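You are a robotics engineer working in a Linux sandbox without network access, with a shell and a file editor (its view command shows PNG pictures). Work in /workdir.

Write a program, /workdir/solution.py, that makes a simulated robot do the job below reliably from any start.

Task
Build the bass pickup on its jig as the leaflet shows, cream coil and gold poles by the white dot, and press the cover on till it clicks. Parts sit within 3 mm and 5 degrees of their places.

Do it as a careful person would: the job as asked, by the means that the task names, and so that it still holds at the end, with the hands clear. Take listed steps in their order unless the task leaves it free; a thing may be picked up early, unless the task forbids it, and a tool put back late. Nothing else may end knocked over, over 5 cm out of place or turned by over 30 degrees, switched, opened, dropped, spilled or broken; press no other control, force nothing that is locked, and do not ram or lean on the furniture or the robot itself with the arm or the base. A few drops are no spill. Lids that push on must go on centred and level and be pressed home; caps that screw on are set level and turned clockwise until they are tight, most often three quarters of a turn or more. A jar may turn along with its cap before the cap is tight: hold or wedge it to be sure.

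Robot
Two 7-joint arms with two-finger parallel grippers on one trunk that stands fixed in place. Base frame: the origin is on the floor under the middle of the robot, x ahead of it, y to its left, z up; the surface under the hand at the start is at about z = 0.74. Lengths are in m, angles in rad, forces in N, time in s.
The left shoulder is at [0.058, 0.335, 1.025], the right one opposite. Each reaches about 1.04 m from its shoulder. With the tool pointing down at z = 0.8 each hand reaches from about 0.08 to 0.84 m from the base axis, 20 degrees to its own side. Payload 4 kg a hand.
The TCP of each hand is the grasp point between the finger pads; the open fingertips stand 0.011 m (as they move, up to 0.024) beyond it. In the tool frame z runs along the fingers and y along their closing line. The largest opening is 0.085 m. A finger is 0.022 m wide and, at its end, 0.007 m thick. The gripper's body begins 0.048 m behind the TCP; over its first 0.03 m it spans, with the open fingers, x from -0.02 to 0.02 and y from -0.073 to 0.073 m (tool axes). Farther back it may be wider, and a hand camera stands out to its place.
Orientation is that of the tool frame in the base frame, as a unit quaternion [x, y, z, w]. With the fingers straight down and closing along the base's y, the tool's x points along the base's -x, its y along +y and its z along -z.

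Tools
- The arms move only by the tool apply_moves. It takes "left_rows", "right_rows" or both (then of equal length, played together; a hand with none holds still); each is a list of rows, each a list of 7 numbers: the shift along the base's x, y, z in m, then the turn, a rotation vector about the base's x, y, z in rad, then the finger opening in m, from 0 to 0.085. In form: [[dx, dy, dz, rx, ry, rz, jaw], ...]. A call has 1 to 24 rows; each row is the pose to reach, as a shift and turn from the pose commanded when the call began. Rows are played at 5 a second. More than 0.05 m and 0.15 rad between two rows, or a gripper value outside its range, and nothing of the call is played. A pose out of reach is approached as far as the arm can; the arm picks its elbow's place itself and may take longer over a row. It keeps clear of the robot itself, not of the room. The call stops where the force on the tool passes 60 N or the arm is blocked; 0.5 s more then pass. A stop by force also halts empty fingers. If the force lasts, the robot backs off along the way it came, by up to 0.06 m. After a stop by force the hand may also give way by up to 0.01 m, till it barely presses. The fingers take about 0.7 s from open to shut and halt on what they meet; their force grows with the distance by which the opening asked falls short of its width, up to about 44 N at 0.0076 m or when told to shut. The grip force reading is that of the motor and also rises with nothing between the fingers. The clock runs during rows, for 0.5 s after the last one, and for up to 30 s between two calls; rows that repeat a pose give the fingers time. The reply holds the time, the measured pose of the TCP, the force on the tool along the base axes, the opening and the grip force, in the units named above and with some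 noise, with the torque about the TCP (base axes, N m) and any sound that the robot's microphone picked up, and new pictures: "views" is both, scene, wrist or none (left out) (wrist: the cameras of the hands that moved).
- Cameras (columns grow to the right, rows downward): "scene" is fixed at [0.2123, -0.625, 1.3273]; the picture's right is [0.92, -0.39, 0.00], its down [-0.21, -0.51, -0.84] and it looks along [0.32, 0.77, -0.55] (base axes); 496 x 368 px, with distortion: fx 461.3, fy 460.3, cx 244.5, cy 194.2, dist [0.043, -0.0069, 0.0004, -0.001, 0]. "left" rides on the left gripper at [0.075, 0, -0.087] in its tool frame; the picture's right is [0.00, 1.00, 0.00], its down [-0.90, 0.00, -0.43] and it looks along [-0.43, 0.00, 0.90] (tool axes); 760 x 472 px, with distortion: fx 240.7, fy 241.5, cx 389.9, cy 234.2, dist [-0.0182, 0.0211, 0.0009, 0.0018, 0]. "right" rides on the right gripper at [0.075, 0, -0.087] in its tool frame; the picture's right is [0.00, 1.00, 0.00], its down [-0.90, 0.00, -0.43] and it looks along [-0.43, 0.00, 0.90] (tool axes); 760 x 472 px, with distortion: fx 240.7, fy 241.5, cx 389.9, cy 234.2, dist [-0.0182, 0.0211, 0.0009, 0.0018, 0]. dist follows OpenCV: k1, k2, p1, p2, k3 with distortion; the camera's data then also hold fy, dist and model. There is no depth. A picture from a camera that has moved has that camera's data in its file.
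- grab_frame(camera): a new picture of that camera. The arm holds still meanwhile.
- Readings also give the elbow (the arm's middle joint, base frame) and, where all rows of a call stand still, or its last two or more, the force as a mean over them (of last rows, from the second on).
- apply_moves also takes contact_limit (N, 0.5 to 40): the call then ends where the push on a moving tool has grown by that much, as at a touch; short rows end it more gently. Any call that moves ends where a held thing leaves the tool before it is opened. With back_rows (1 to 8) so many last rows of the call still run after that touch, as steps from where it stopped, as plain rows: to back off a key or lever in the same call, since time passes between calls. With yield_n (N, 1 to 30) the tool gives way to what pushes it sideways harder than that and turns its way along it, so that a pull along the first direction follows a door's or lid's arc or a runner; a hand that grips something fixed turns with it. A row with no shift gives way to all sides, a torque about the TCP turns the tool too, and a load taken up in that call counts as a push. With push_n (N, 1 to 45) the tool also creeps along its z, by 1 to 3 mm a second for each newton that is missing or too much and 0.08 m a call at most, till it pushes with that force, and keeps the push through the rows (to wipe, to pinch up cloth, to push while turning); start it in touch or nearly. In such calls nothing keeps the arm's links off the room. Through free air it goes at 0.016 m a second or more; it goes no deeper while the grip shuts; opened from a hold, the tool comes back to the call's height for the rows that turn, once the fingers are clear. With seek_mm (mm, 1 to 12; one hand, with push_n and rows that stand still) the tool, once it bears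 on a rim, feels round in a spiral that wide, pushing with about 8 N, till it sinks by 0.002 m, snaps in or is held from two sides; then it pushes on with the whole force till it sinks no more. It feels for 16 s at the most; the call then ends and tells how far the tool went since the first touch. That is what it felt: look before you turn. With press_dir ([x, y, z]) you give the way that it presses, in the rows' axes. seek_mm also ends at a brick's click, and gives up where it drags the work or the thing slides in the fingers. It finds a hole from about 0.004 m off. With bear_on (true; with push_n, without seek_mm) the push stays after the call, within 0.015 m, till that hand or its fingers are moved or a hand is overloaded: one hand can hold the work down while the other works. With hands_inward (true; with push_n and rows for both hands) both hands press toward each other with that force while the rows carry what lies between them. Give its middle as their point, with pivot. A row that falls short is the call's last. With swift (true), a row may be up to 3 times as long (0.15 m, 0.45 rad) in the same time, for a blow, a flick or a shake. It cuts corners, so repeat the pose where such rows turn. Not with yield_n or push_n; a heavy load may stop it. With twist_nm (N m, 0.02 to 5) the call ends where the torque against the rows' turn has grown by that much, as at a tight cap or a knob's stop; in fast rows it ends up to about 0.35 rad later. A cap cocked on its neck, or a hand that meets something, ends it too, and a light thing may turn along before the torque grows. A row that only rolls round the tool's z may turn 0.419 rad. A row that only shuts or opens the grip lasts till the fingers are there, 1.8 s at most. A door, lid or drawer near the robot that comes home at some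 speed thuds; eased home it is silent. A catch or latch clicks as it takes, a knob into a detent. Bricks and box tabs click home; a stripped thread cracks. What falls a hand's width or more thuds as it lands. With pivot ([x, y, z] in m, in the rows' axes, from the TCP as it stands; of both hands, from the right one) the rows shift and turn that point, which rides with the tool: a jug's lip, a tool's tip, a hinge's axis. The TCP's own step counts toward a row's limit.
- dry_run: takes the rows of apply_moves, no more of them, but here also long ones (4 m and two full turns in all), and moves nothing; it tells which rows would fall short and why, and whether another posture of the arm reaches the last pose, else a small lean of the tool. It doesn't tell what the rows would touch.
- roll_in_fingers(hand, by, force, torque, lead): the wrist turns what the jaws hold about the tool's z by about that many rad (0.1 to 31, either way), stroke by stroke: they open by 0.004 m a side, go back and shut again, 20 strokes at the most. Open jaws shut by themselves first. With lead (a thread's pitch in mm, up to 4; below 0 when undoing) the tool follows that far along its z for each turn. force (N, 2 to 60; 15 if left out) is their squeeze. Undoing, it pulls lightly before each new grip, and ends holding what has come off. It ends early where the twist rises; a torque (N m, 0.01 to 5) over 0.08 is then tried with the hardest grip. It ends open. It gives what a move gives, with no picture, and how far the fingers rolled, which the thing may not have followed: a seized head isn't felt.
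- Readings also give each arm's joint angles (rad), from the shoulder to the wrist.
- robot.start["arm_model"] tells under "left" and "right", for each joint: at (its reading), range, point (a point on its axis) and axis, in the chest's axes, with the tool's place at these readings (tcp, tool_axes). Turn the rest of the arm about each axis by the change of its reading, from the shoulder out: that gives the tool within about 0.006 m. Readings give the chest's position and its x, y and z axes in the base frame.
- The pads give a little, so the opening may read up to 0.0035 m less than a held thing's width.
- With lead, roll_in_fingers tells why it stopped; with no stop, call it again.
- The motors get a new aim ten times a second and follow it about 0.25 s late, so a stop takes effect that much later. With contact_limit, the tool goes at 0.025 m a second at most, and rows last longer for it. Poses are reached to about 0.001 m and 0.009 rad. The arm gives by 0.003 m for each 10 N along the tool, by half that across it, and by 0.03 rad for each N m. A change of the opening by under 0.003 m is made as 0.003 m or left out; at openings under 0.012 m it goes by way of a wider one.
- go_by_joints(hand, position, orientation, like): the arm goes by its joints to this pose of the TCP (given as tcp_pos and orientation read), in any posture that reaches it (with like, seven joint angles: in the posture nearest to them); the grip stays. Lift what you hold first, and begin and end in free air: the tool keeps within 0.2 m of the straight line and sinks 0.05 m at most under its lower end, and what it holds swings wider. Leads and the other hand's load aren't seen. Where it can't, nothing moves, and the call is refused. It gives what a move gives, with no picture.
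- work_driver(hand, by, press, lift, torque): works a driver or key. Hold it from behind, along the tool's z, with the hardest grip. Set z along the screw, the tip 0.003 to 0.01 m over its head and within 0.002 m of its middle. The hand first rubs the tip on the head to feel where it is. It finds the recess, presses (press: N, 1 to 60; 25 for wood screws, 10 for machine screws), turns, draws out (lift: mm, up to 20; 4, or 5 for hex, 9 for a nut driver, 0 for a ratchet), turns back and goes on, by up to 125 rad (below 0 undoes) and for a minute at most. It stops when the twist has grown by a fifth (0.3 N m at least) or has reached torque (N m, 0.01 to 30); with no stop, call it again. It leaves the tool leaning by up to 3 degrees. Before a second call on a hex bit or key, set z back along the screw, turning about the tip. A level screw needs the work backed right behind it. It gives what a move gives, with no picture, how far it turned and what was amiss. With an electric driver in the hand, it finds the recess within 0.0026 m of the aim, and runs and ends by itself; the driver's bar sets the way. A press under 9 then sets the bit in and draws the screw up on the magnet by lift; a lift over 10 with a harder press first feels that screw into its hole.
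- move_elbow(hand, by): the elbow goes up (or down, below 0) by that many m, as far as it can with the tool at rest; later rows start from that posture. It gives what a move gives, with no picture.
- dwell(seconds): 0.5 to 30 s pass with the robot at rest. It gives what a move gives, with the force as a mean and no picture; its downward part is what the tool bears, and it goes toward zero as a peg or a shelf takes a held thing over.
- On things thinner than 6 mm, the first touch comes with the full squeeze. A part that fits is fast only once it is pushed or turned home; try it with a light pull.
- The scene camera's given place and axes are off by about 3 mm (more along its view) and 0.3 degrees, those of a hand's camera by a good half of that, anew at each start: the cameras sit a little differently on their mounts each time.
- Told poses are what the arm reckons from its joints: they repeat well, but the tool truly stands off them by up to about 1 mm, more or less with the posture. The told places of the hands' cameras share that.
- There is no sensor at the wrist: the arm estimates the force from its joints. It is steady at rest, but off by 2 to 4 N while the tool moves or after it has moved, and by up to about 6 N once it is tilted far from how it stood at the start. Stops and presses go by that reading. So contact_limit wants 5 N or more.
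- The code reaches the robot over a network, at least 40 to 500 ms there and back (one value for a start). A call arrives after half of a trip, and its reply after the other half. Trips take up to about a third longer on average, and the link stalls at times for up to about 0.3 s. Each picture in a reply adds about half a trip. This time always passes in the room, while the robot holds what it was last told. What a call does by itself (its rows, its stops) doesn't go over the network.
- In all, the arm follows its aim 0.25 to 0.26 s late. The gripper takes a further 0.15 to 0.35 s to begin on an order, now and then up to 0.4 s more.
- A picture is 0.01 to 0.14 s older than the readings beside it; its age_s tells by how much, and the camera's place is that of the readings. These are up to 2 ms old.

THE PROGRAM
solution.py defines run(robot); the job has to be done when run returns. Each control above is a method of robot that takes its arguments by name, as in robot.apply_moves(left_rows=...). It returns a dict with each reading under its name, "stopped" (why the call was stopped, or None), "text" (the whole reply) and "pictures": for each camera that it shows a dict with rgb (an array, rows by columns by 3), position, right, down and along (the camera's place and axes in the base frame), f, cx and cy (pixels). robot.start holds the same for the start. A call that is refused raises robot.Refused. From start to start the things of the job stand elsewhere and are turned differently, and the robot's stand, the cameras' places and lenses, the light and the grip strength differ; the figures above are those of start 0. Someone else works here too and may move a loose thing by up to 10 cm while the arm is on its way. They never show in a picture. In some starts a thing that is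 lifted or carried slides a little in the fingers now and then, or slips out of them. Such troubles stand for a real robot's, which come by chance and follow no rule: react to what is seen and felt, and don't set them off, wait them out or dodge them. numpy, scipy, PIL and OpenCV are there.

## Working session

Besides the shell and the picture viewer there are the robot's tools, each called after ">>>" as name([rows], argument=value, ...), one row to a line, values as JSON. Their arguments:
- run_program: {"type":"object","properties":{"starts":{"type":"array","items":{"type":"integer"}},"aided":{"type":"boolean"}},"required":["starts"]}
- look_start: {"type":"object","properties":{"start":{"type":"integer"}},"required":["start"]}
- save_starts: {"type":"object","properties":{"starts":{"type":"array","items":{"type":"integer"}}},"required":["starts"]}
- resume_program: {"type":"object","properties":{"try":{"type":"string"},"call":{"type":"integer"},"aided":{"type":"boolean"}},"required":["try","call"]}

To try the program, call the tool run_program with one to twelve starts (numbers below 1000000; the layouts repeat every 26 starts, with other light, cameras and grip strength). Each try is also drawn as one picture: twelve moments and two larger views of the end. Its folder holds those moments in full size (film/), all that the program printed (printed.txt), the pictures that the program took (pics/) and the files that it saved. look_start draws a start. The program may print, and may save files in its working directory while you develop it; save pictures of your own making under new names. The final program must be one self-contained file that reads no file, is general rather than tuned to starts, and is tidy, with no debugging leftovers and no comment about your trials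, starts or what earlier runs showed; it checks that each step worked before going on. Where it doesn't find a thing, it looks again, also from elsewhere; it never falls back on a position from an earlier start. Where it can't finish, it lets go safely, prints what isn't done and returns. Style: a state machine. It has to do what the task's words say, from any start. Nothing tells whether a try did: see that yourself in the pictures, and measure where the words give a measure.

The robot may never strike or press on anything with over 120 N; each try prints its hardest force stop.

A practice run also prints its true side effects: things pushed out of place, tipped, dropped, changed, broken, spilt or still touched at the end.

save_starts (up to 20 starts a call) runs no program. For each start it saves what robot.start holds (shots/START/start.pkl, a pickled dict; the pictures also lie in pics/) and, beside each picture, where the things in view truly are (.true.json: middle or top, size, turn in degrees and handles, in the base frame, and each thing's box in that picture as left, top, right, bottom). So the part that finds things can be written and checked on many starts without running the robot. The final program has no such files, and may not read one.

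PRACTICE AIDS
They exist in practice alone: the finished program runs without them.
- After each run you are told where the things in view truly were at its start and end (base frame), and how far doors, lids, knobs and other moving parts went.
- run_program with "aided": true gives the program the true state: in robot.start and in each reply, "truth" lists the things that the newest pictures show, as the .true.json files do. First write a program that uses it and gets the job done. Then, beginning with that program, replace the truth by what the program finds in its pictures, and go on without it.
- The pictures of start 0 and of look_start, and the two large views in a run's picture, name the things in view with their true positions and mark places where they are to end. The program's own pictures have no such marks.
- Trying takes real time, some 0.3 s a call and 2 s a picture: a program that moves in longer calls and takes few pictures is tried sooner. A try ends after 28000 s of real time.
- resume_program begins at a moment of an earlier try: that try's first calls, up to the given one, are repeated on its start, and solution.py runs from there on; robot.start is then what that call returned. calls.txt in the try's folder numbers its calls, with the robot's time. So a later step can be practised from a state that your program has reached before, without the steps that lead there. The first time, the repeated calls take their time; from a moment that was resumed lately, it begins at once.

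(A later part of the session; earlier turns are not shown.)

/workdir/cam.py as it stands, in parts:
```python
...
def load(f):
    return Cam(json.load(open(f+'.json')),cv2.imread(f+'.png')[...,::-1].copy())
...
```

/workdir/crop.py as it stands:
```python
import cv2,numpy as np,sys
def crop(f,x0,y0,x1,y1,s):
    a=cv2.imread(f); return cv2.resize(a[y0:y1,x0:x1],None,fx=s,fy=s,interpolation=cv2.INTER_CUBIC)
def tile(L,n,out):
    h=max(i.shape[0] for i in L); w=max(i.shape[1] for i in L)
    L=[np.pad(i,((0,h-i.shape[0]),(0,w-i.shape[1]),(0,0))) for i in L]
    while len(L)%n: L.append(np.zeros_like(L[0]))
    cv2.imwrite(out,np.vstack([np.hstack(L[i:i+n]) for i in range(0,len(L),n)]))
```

View /workdir/v/a.png

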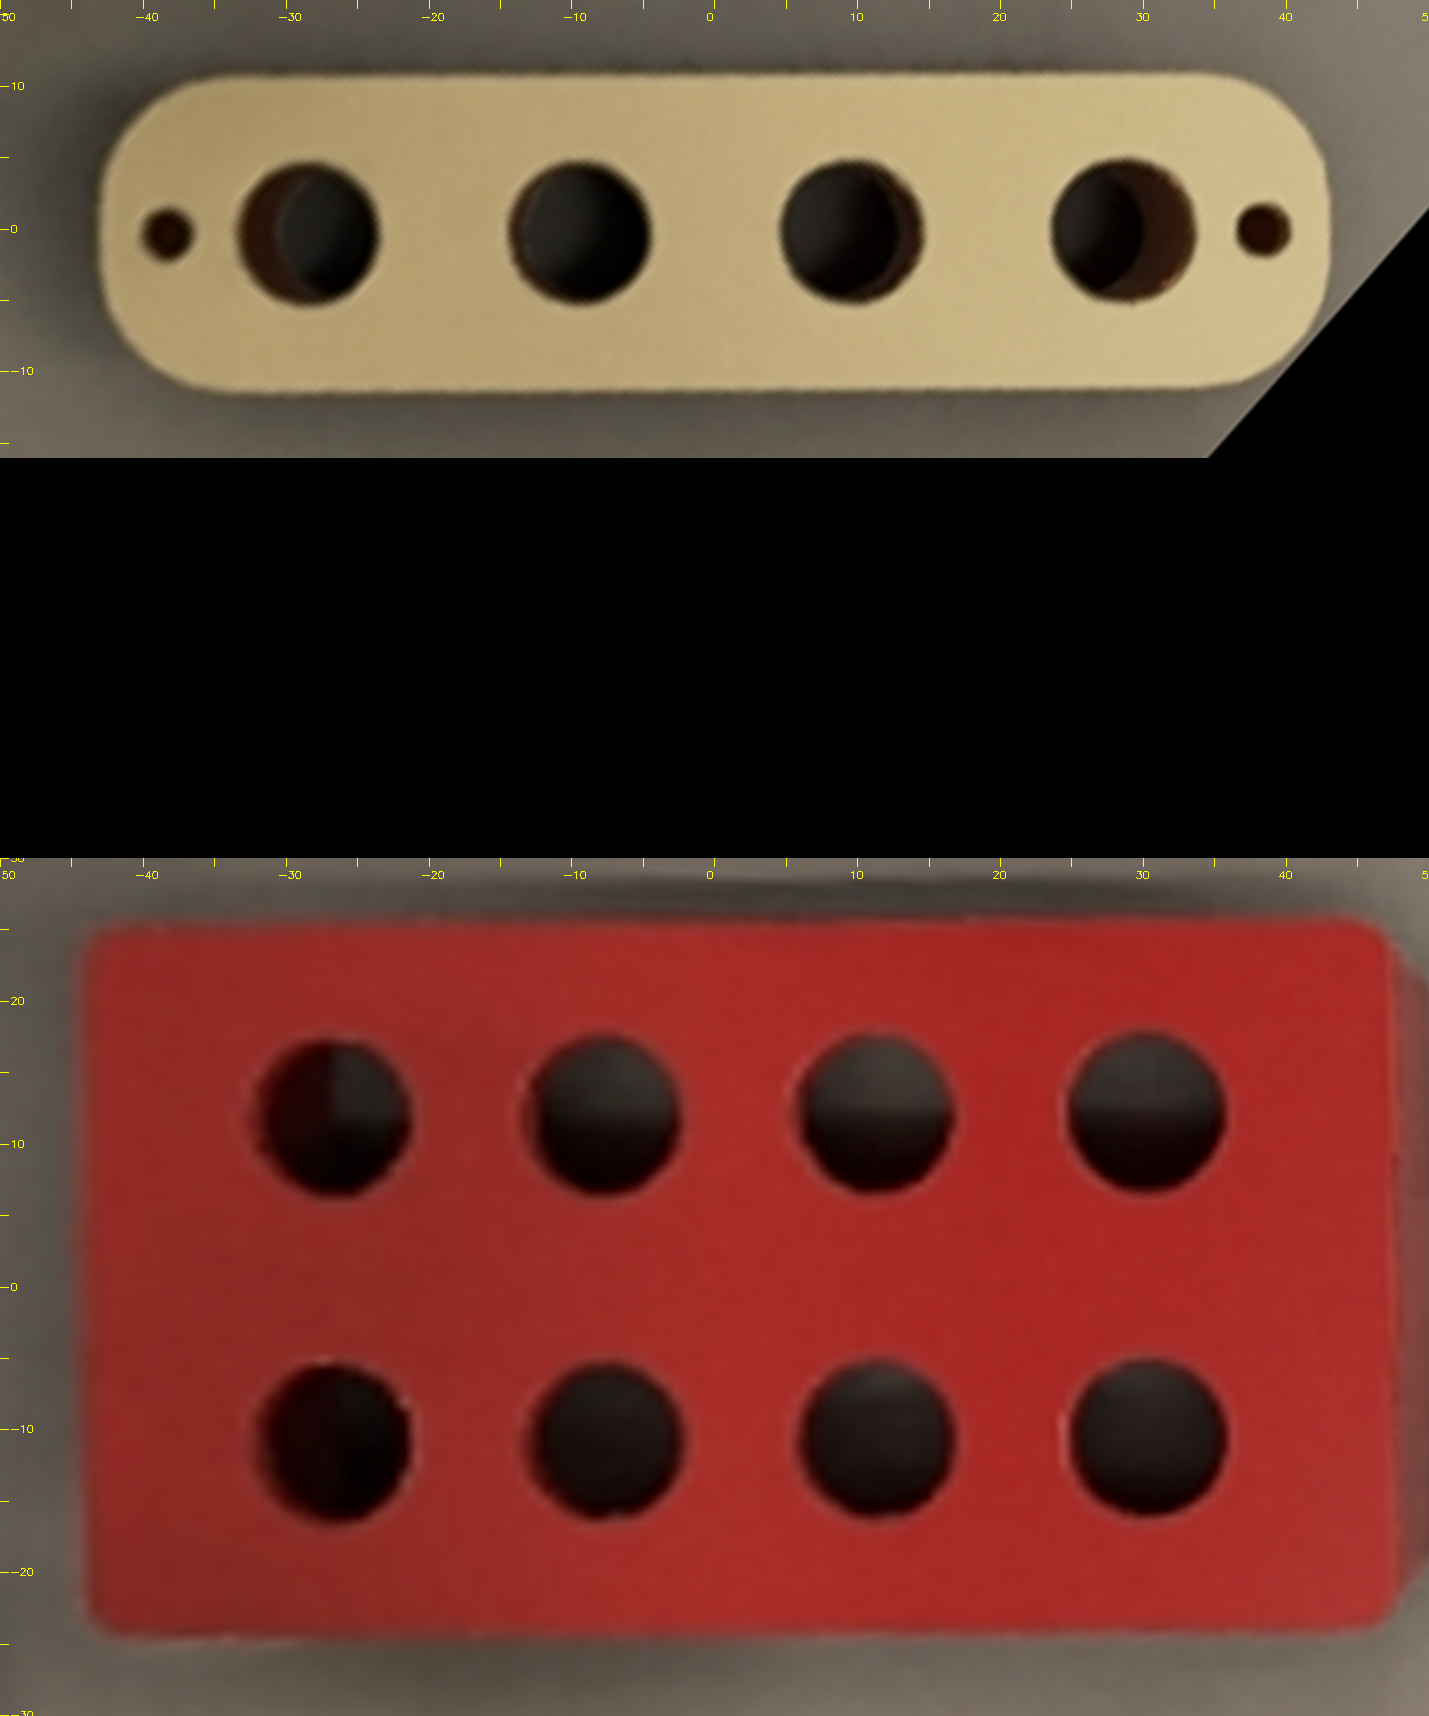

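View /workdir/v/b.png

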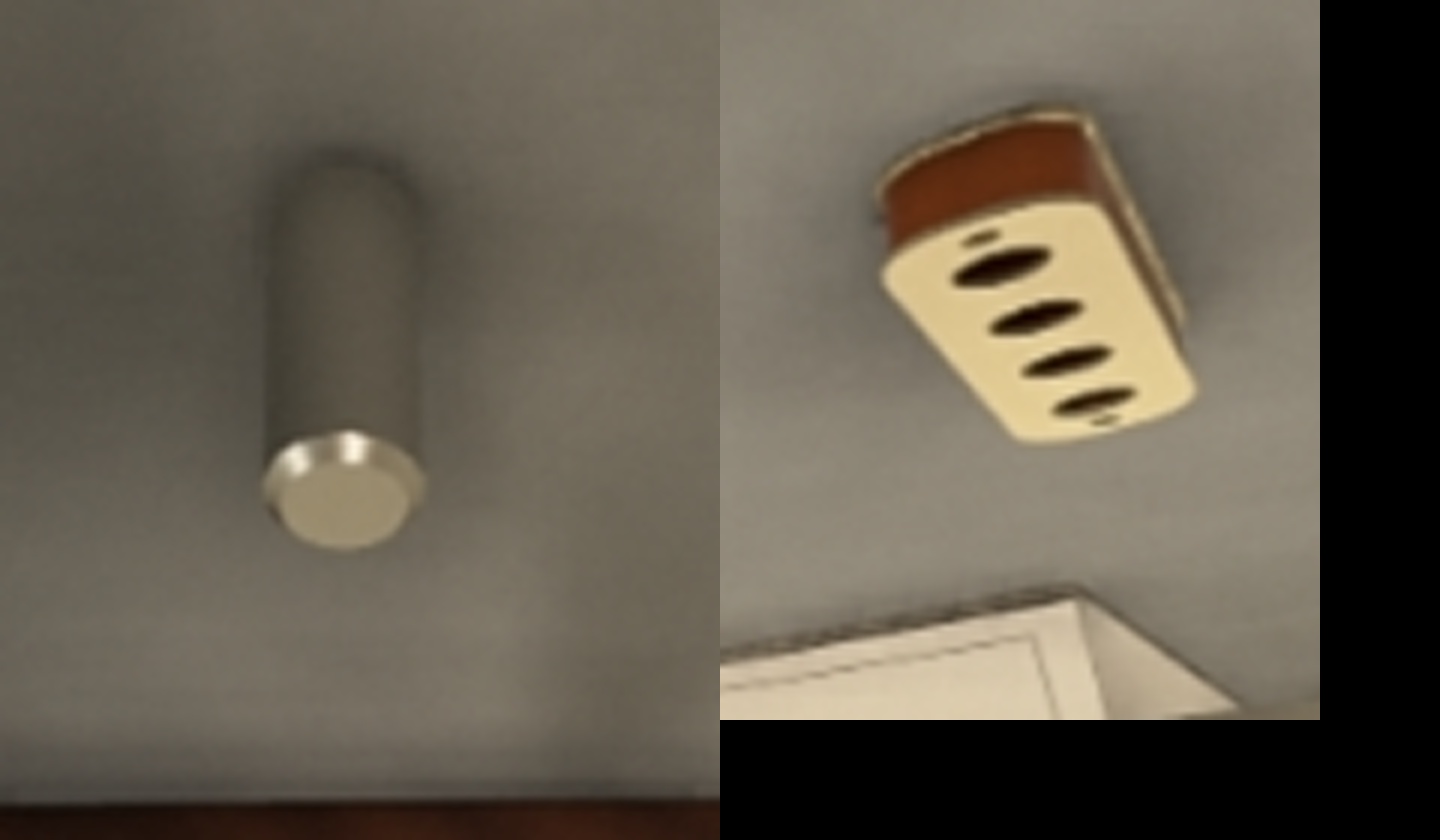

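```bash
cd /workdir; df -h . | tail -1
cat > p1_core.py <<'E'
import cv2
import numpy as np
from scipy.spatial.transform import Rotation

MM = 0.001
DEG = np.pi / 180


# --------------------------------------------------------------------------------------
# Poses (4 x 4 matrices)
# --------------------------------------------------------------------------------------

def pose(position=(0, 0, 0), turn=(0, 0, 0)):
    """A pose from a position and a rotation vector."""
    result = np.eye(4)
    result[:3, :3] = Rotation.from_rotvec(turn).as_matrix()
    result[:3, 3] = position
    return result


def flat(x, y, z, yaw):
    return pose((x, y, z), (0, 0, yaw))


def shifted(start, shift):
    """The pose moved along the base's axes."""
    return pose(shift) @ start


def raised(start, height):
    return shifted(start, (0, 0, height))


def carry(frame, points):
    """Points given in a frame, in the frame's parent."""
    return np.asarray(points, float) @ frame[:3, :3].T + frame[:3, 3]


def inverse(frame):
    return np.linalg.inv(frame)


def turn_of(frame):
    return Rotation.from_matrix(frame[:3, :3]).as_rotvec()


def yaw_of(frame):
    return np.arctan2(frame[1, 0], frame[0, 0])


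def tilt_of(frame):
    """The angle between a frame's z and the vertical, whichever end is up."""
    return np.arccos(min(1.0, abs(frame[2, 2])))


def wrapped(angle, period=2 * np.pi):
    return (angle + period / 2) % period - period / 2


POINTING_DOWN = pose(turn=(0, np.pi, 0))


def tool_pose(position, yaw, lean=(0, 0)):
    """The tool pointing down, turned by yaw, with its tip then swung along lean (x, y; rad)."""
    return pose(position, (lean[1], -lean[0], 0)) @ flat(0, 0, 0, yaw) @ POINTING_DOWN


def tool_angles(tool):
    """The yaw and the lean of a tool pose."""
    out = tool[:2, 2]
    lean = out * np.arccos(np.clip(-tool[2, 2], -1, 1)) / max(np.linalg.norm(out), 1e-9)
    return yaw_of(pose(turn=(-lean[1], lean[0], 0)) @ tool @ POINTING_DOWN), lean


# --------------------------------------------------------------------------------------
# Pictures
# --------------------------------------------------------------------------------------

class View:
    """A picture from a hand's camera, with the hand as it stood then."""

    def __init__(self, picture, hand):
        self.hand, self.tool, self.width = hand, hand.tool, hand.width
        self.rgb = np.asarray(picture["rgb"], np.float32)
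        self.focal = np.array([picture["f"], picture.get("fy", picture["f"])])
        self.middle = np.array([picture["cx"], picture["cy"]])
        self.dist = np.array(picture.get("dist", np.zeros(5)), float)
        axes = np.column_stack([picture["right"], picture["down"], picture["along"]])
        self.told = pose(picture["position"], Rotation.from_matrix(axes).as_rotvec())

    @property
    def camera(self):
        return self.told @ self.hand.mount_error

    def project(self, points, camera=None):
        """The pixels of points of the base frame; far off the picture for those out of view."""
        camera = self.camera if camera is None else camera
        local = (np.asarray(points) - camera[:3, 3]) @ camera[:3, :3]
        depth = np.maximum(local[..., 2], 1e-4)
        x, y = np.clip(local[..., 0] / depth, -3, 3), np.clip(local[..., 1] / depth, -3, 3)
        k1, k2, p1, p2, k3 = self.dist
        r2 = x * x + y * y
        capped = np.minimum(r2, 4.0)
        scale = 1 + capped * (k1 + capped * (k2 + capped * k3))
        return np.stack([x * scale + 2 * p1 * x * y + p2 * (r2 + 2 * x * x),
                         y * scale + 2 * p2 * x * y + p1 * (r2 + 2 * y * y)],
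                        -1) * self.focal + self.middle
E
cat > p4_arm.py <<'E'


# --------------------------------------------------------------------------------------
# Arms
# --------------------------------------------------------------------------------------

OPEN = 0.085


def tip_length(width):
    """How far the fingertips stand beyond the TCP at this opening."""
    return np.interp(width, [0, 0.022, 0.035, 0.05, 0.06, 0.07, 0.085],
                     [0.024, 0.024, 0.0231, 0.021, 0.0189, 0.0163, 0.0112])


class Hand:
    """One arm: its readings, the pose that it was last told, and its moves."""

    def __init__(self, robot, name):
        self.robot, self.name = robot, name
        self.side = 1 if name == "left" else -1
        self.mount_error = np.eye(4)
        self.read(robot.start)
        self.aim, self.jaw = self.tool, min(self.width, OPEN)

    def read(self, reply):
        self.reply = reply
        turn = Rotation.from_quat(reply[self.name + "_orientation"]).as_rotvec()
        self.tool = pose(reply[self.name + "_tcp_pos"], turn)
        self.width = reply[self.name + "_width"]
        self.force = np.array(reply[self.name + "_ft_force"])

    def angles(self, tool):
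        """Yaw and lean of a pose, the yaw unwound into the range of this wrist."""
        yaw, lean = tool_angles(tool)
        middle = self.side * 110 * DEG
        return middle + wrapped(yaw - middle), lean

    def path(self, goals, step=0.045, turn=0.13):
        """Poses from the present aim through the goals, no farther apart than a row allows."""
        poses, start = [], self.aim
        for goal in goals:
            (yaw0, lean0), (yaw1, lean1) = self.angles(start), self.angles(goal)
            shift = goal[:3, 3] - start[:3, 3]
            angle = np.hypot(yaw1 - yaw0, np.linalg.norm(lean1 - lean0)) * (1 + 0.4 * max(
                np.linalg.norm(lean0), np.linalg.norm(lean1)))
            count = max(1, int(np.ceil(max(np.linalg.norm(shift) / step, angle / turn))))
            poses += [tool_pose(start[:3, 3] + share * shift, yaw0 + share * (yaw1 - yaw0),
                                lean0 + share * (lean1 - lean0))
                      for share in np.arange(1, count + 1) / count]
            start = goal
        return poses

    def rows(self, poses):
        return [[*map(float, p[:3, 3] - self.aim[:3, 3]),
                 *map(float, turn_of(p @ inverse(self.aim))), float(self.jaw)] for p in poses]

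    def follow(self, reply, poses):
        """Takes in the reply to a call that played these poses; tells whether it got through."""
        start = self.aim
        self.read(reply)
        off = self.tool[:3, 3] - poses[-1][:3, 3]
        arrived = (not reply["stopped"] and np.linalg.norm(off) < 4 * MM
                   and np.linalg.norm(turn_of(self.tool @ inverse(poses[-1]))) < 0.03)
        if arrived:
            self.aim = poses[-1]
            return True
        line = poses[-1][:3, 3] - start[:3, 3]
        share = (self.tool[:3, 3] - start[:3, 3]) @ line / max(line @ line, 1e-10)
        self.aim = shifted(start, np.clip(share, 0, 1) * line)
        if (np.linalg.norm(self.aim[:3, 3] - self.tool[:3, 3]) > 2 * MM
                or np.linalg.norm(turn_of(self.tool @ inverse(self.aim))) > 0.02):
            self.aim = self.tool
        return False

    def move(self, *goals, jaw=None, step=0.045, rest=0, look=False, **options):
        """Goes through the goals in straight lines; tells whether it got to the last one."""
        if jaw is not None:
            self.jaw = float(np.clip(jaw, 0, OPEN))
        poses = self.path(goals or [self.aim], step)
        poses += poses[-1:] * max(rest, look)
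        while poses:
            batch, poses = poses[:22], poses[22:]
            shown = {"views": "wrist"} if look and not poses else {}
            reply = self.robot.apply_moves(**{self.name + "_rows": self.rows(batch)},
                                           **shown, **options)
            if not self.follow(reply, batch):
                return False
        return True

    def look(self, *goals, **options):
        """Goes through the goals and takes a picture where the hand ends."""
        self.move(*goals, look=True, **options)
        pictures = self.reply.get("pictures") or {}
        if self.name not in pictures:
            pictures = self.robot.grab_frame(camera=self.name)["pictures"]
        return View(pictures[self.name], self)
E
cat > dev_log.py <<'E'


import pickle as _pk
_LOG = []
TAG = ['']
_vinit = View.__init__
def _logged(self, picture, hand):
    _vinit(self, picture, hand)
    self.index = len(_LOG)
    _LOG.append(dict(tag=TAG[0], hand=hand.name, tool=hand.tool, width=hand.width, mount=hand.mount_error.copy(),
                     position=list(picture['position']), time=hand.reply.get('time'), truth=hand.reply.get('truth')))
    _pk.dump(_LOG, open('views.pkl', 'wb'))
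View.__init__ = _logged
E
cat > dev_collect.py <<'E'
def run(robot):
    L,R=Hand(robot,'left'),Hand(robot,'right')
    hold=[t for t in robot.start['truth'] if t['name']=='pole holder'][0]['centre']
    jig=np.array([hold[0]+.015,hold[1]+.165,.76])
    def both(a,b):
        pa,pb=L.path([a]),R.path([b]); n=max(len(pa),len(pb))+1
        pa+=pa[-1:]*(n-len(pa)); pb+=pb[-1:]*(n-len(pb))
        r=robot.apply_moves(left_rows=L.rows(pa),right_rows=R.rows(pb),views='wrist')
        print(L.follow(r,pa),R.follow(r,pb),r['stopped'])
        View(r['pictures']['left'],L); View(r['pictures']['right'],R)
    TAG[0]='survey'
    for ys,xs in (((.30,-.10),(0,1,2)),((.10,-.30),(2,1,0))):
        for k in xs:
            x,lean=((.42,0),(.56,0),(.72,.2))[k]
            both(tool_pose((x,ys[0],.875),0,(lean,0)),tool_pose((x,ys[1],.875),0,(lean,0)))
    for h,o in ((L,R),(R,L)):
        o.move(tool_pose((.40,o.side*.42,.95),0))
        sh=np.array([.058,.335*h.side])
        def near(p):
            d=p[:2]-sh; n=np.linalg.norm(d)
            return np.r_[sh+d*min(1,.70/n),p[2]]
        TAG[0]='calib'
        for yaw,z in ((0,.815),(90,.815),(180,.815),(90,.88)):
            yaw=yaw*DEG*h.side
            p=jig+np.array([np.cos(yaw),np.sin(yaw),0])*.055; p[2]=z
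            h.look(tool_pose(near(p),yaw))
        p=jig+[-.03,h.side*.04,0]; 
        a=tool_pose([p[0],p[1],.80],h.side*90*DEG)
        h.move(a,jaw=0.02,rest=2)
        ok=h.move(raised(a,-.022),step=.0015,contact_limit=6)
        print('touch',h.name,h.tool[2,3],h.force,ok)
        h.move(raised(a,.06),jaw=OPEN)
E
cat p1_core.py p4_arm.py dev_log.py dev_collect.py > solution.py
```

```text
/dev/vda        252G  1.5G   80G   2% /
```

>>> run_program(starts=[1,8], aided=true)

```text
start 1: the program ran to its end; ended at 56 s after 22 calls; force stops 0; side effects: none; picture: runs/007_start1/film.png
truly, at the start (base frame, m): brass base plate middle [0.469, 0.155, 0.749], turned -113.0 degrees; ferrite bar middle [0.598, -0.01, 0.743], turned -6.0 degrees; cream coil middle [0.596, 0.274, 0.746], turned -118.0 degrees; black coil middle [0.719, 0.192, 0.746], turned 154.0 degrees; gold pole piece middle [0.726, -0.019, 0.751], turned 32.0 degrees; gold pole piece middle [0.582, 0.018, 0.751], turned 68.0 degrees; gold pole piece middle [0.494, -0.033, 0.751], turned 32.0 degrees; gold pole piece middle [0.447, -0.062, 0.751], turned 63.0 degrees; silver pole piece middle [0.523, 0.039, 0.751], turned 100.0 degrees; silver pole piece middle [0.557, 0.088, 0.751], turned -9.0 degrees; silver pole piece middle [0.535, -0.118, 0.751], turned -66.0 degrees; silver pole piece middle [0.627, -0.001, 0.756], turned 74.0 degrees; pickup cover middle [0.773, -0.158, 0.751], turned 10.0 degrees; pole holder middle [0.623, -0.08, 0.747], turned 0.0 degrees; switch tip middle [0.571, -0.449, 0.806], turned -90.0 degrees; knurled nut middle [0.571, -0.449, 0.791], turned -90.0 degrees
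truly, at the end (base frame, m): brass base plate middle [0.469, 0.155, 0.749], turned -113.0 degrees; ferrite bar middle [0.598, -0.01, 0.743], turned -6.0 degrees; cream coil middle [0.596, 0.274, 0.746], turned -118.0 degrees; black coil middle [0.719, 0.192, 0.746], turned 154.0 degrees; gold pole piece middle [0.726, -0.019, 0.751], turned 32.0 degrees; gold pole piece middle [0.582, 0.018, 0.751], turned 68.0 degrees; gold pole piece middle [0.494, -0.033, 0.751], turned 32.0 degrees; gold pole piece middle [0.447, -0.062, 0.751], turned 63.0 degrees; silver pole piece middle [0.523, 0.039, 0.751], turned 100.0 degrees; silver pole piece middle [0.557, 0.088, 0.751], turned -9.0 degrees; silver pole piece middle [0.535, -0.118, 0.751], turned -66.0 degrees; silver pole piece middle [0.627, -0.001, 0.756], turned 74.0 degrees; pickup cover middle [0.773, -0.158, 0.751], turned 10.0 degrees; pole holder middle [0.623, -0.08, 0.747], turned 0.0 degrees; pickup leaflet middle [0.911, 0.137, 0.873], turned -88.0 degrees
True True None
True True None
True True None
True True None
True True None
True True None
touch left 0.7838 [-1.4 -0.7  3.7] False
touch right 0.784 [ 0.9 -2.   0.6] False

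start 8: the program ran to its end; ended at 61 s after 22 calls; force stops 0; side effects: none; picture: runs/007_start8/film.png
truly, at the start (base frame, m): brass base plate middle [0.455, 0.304, 0.749], turned -74.0 degrees; ferrite bar middle [0.543, 0.237, 0.743], turned -100.0 degrees; cream coil middle [0.616, 0.325, 0.746], turned -92.0 degrees; black coil middle [0.701, 0.159, 0.746], turned 57.0 degrees; gold pole piece middle [0.476, 0.115, 0.751], turned 20.0 degrees; gold pole piece middle [0.32, -0.039, 0.751], turned -44.0 degrees; gold pole piece middle [0.438, -0.212, 0.751], turned 101.0 degrees; gold pole piece middle [0.553, -0.174, 0.751], turned -106.0 degrees; silver pole piece middle [0.517, 0.221, 0.745], turned 85.0 degrees; silver pole piece middle [0.429, 0.095, 0.751], turned 55.0 degrees; silver pole piece middle [0.381, 0.136, 0.751], turned -14.0 degrees; silver pole piece middle [0.731, -0.049, 0.751], turned 113.0 degrees; pickup cover middle [0.704, -0.117, 0.751], turned 89.0 degrees; pole holder middle [0.573, -0.08, 0.747], turned 0.0 degrees; switch tip middle [0.521, -0.45, 0.806], turned -90.0 degrees; knurled nut middle [0.521, -0.45, 0.791], turned -90.0 degrees
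truly, at the end (base frame, m): brass base plate middle [0.455, 0.304, 0.749], turned -74.0 degrees; ferrite bar middle [0.543, 0.237, 0.743], turned -100.0 degrees; cream coil middle [0.616, 0.325, 0.746], turned -92.0 degrees; black coil middle [0.701, 0.159, 0.746], turned 57.0 degrees; gold pole piece middle [0.476, 0.115, 0.751], turned 20.0 degrees; gold pole piece middle [0.32, -0.039, 0.751], turned -44.0 degrees; gold pole piece middle [0.438, -0.212, 0.751], turned 101.0 degrees; gold pole piece middle [0.553, -0.174, 0.751], turned -106.0 degrees; silver pole piece middle [0.517, 0.221, 0.745], turned 85.0 degrees; silver pole piece middle [0.429, 0.095, 0.751], turned 55.0 degrees; silver pole piece middle [0.381, 0.136, 0.751], turned -14.0 degrees; silver pole piece middle [0.731, -0.049, 0.751], turned 113.0 degrees; pickup cover middle [0.704, -0.117, 0.751], turned 89.0 degrees; pole holder middle [0.573, -0.08, 0.747], turned 0.0 degrees; pickup leaflet middle [0.876, 0.051, 0.873], turned -90.0 degrees
True True None
True True None
True True None
True True None
True True None
True True None
touch left 0.7843 [1.1 1.3 0. ] False
touch right 0.7836 [-0.7 -1.1  0.6] False
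```

```bash
cd /workdir; ls runs/007_start1 runs/007_start1/pics | tr '\n' ' '; cat > dev_load.py <<'E'
import pickle,json,glob,cv2,numpy as np,os
class FakeHand:
    def __init__(s,name): s.name=name; s.side=1 if name=='left' else -1; s.mount_error=np.eye(4)
def load_run(S,d,mount=False):
    meta=pickle.load(open(d+'/views.pkl','rb'))
    J=[(f,json.load(open(f))) for f in sorted(glob.glob(d+'/pics/*.json'),key=lambda f:int(os.path.basename(f).split('_')[0])) if 'true' not in f and 'scene' not in f]
    H={n:FakeHand(n) for n in('left','right')}; V=[]; used=set()
    for m in meta:
        f,j=next((f,j) for f,j in J if f not in used and m['hand'] in f and np.allclose(j['position'],m['position'],atol=1e-6)); used.add(f)
        j=dict(j); j['rgb']=cv2.imread(f[:-5]+'.png')[...,::-1]
        h=H[m['hand']]; h.tool=m['tool']; h.width=m['width']
        if mount: h.mount_error=m['mount']
        v=S.View(j,h); v.meta=m; v.tag=m['tag']; v.file=f[:-5]+'.png'; V.append(v)
    return H,V
E
python3 -c "
import p1_core as S
from dev_load import *
from crop import *
H,V=load_run(S,'runs/007_start1')
for v in V: print(v.tag,v.hand.name,np.round((S.inverse(v.tool)@v.told)[:3,3]*1000,1),np.round(S.turn_of(S.inverse(v.tool)@v.told)*1000))
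tile([V[i].rgb[:400,:,::-1].astype(np.uint8) for i in (3,5,8,6,9,4)],2,'v/a.png')
"
```

```text
runs/007_start1: calls.txt film film.png pics printed.txt solution.py views.pkl  runs/007_start1/pics: 000_left.json 000_left.png 000_right.json 000_right.png 000_scene.json 000_scene.png 001_left.json 001_left.png 001_right.json 001_right.png 002_left.json 002_left.png 002_right.json 002_right.png 003_left.json 003_left.png 003_right.json 003_right.png 005_left.json 005_left.png 005_right.json 005_right.png 006_left.json 006_left.png 006_right.json 006_right.png 007_left.json 007_left.png 007_right.json 007_right.png 010_left.json 010_left.png 011_left.json 011_left.png 013_left.json 013_left.png 014_left.json 014_left.png 021_right.json 021_right.png 023_right.json 023_right.png 024_right.json 024_right.png 026_right.json 026_right.png survey left [ 75.6  -0.5 -87.1] [-347. -347. 1547.]
survey right [ 74.6   0.4 -88. ] [-346. -349. 1546.]
survey left [ 76.   -0.2 -87.1] [-348. -350. 1545.]
survey right [ 74.9   0.7 -87.8] [-347. -349. 1545.]
survey left [ 75.8  -0.4 -87.4] [-348. -349. 1544.]
survey right [ 74.9   0.5 -87.7] [-348. -350. 1544.]
survey left [ 75.6  -0.3 -87.3] [-347. -351. 1545.]
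survey right [ 74.8   0.4 -88.1] [-347. -349. 1545.]
survey left [ 75.8  -0.2 -87.4] [-346. -350. 1546.]
survey right [ 74.6   0.2 -88.3] [-345. -349. 1545.]
survey left [ 75.9  -0.3 -87.4] [-346. -349. 1546.]
survey right [ 74.9   0.5 -88.2] [-347. -349. 1544.]
calib left [ 75.6  -0.5 -87.4] [-347. -349. 1545.]
calib left [ 75.6   0.7 -87.2] [-350. -347. 1545.]
calib left [ 74.5   0.4 -87.5] [-350. -350. 1545.]
calib left [ 75.6   0.5 -87.2] [-348. -348. 1544.]
calib right [ 74.7   0.2 -87.9] [-348. -349. 1546.]
calib right [ 75.6   0.1 -87.8] [-349. -352. 1545.]
calib right [ 75.4  -0.5 -87.9] [-350. -350. 1546.]
calib right [ 75.5   0.  -87.8] [-348. -351. 1544.]
```

View /workdir/v/a.png

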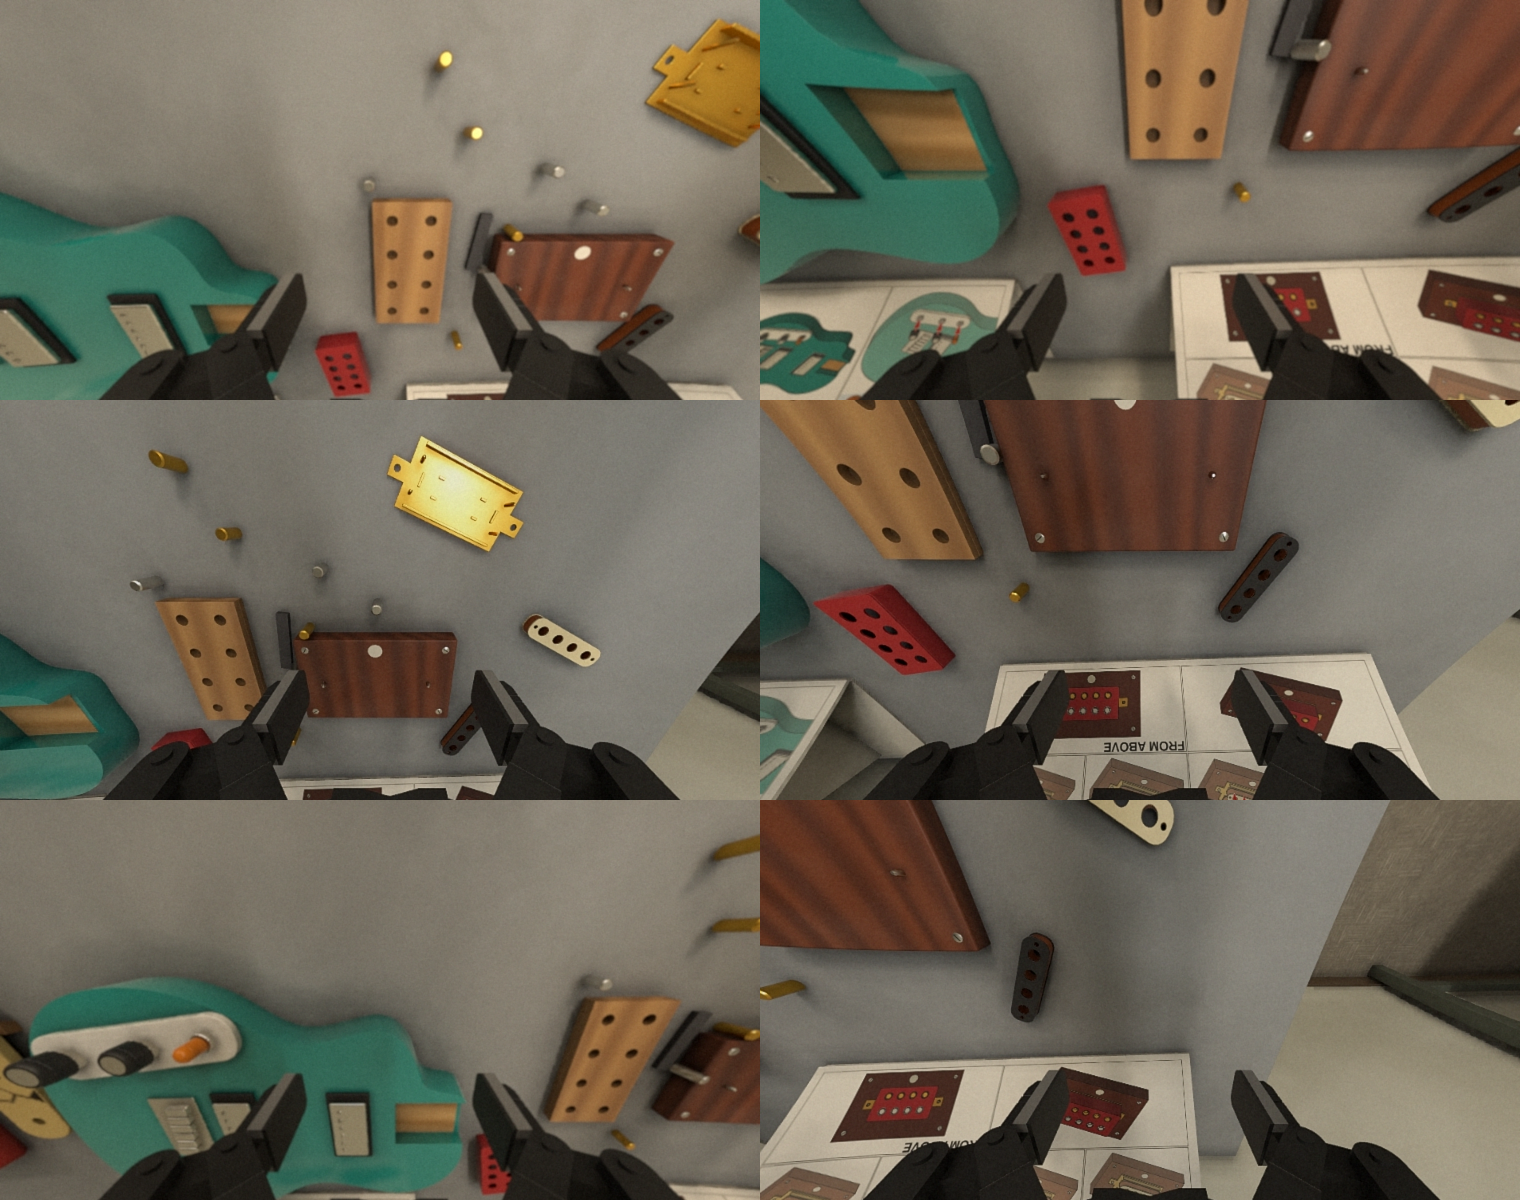

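```bash
cd /workdir; sed -i "s/print(L.follow(r,pa),R.follow(r,pb),r\['stopped'\])/ok=[L.follow(r,pa),R.follow(r,pb)]\n        if not all(ok): print(ok,r['stopped'])/" dev_collect.py; cat p1_core.py p4_arm.py dev_log.py dev_collect.py > solution.py; tail -32 solution.py | head -14
```

```text
    L,R=Hand(robot,'left'),Hand(robot,'right')
    hold=[t for t in robot.start['truth'] if t['name']=='pole holder'][0]['centre']
    jig=np.array([hold[0]+.015,hold[1]+.165,.76])
    def both(a,b):
        pa,pb=L.path([a]),R.path([b]); n=max(len(pa),len(pb))+1
        pa+=pa[-1:]*(n-len(pa)); pb+=pb[-1:]*(n-len(pb))
        r=robot.apply_moves(left_rows=L.rows(pa),right_rows=R.rows(pb),views='wrist')
        ok=[L.follow(r,pa),R.follow(r,pb)]
        if not all(ok): print(ok,r['stopped'])
        View(r['pictures']['left'],L); View(r['pictures']['right'],R)
    TAG[0]='survey'
    for ys,xs in (((.30,-.10),(0,1,2)),((.10,-.30),(2,1,0))):
        for k in xs:
            x,lean=((.42,0),(.56,0),(.72,.2))[k]
```

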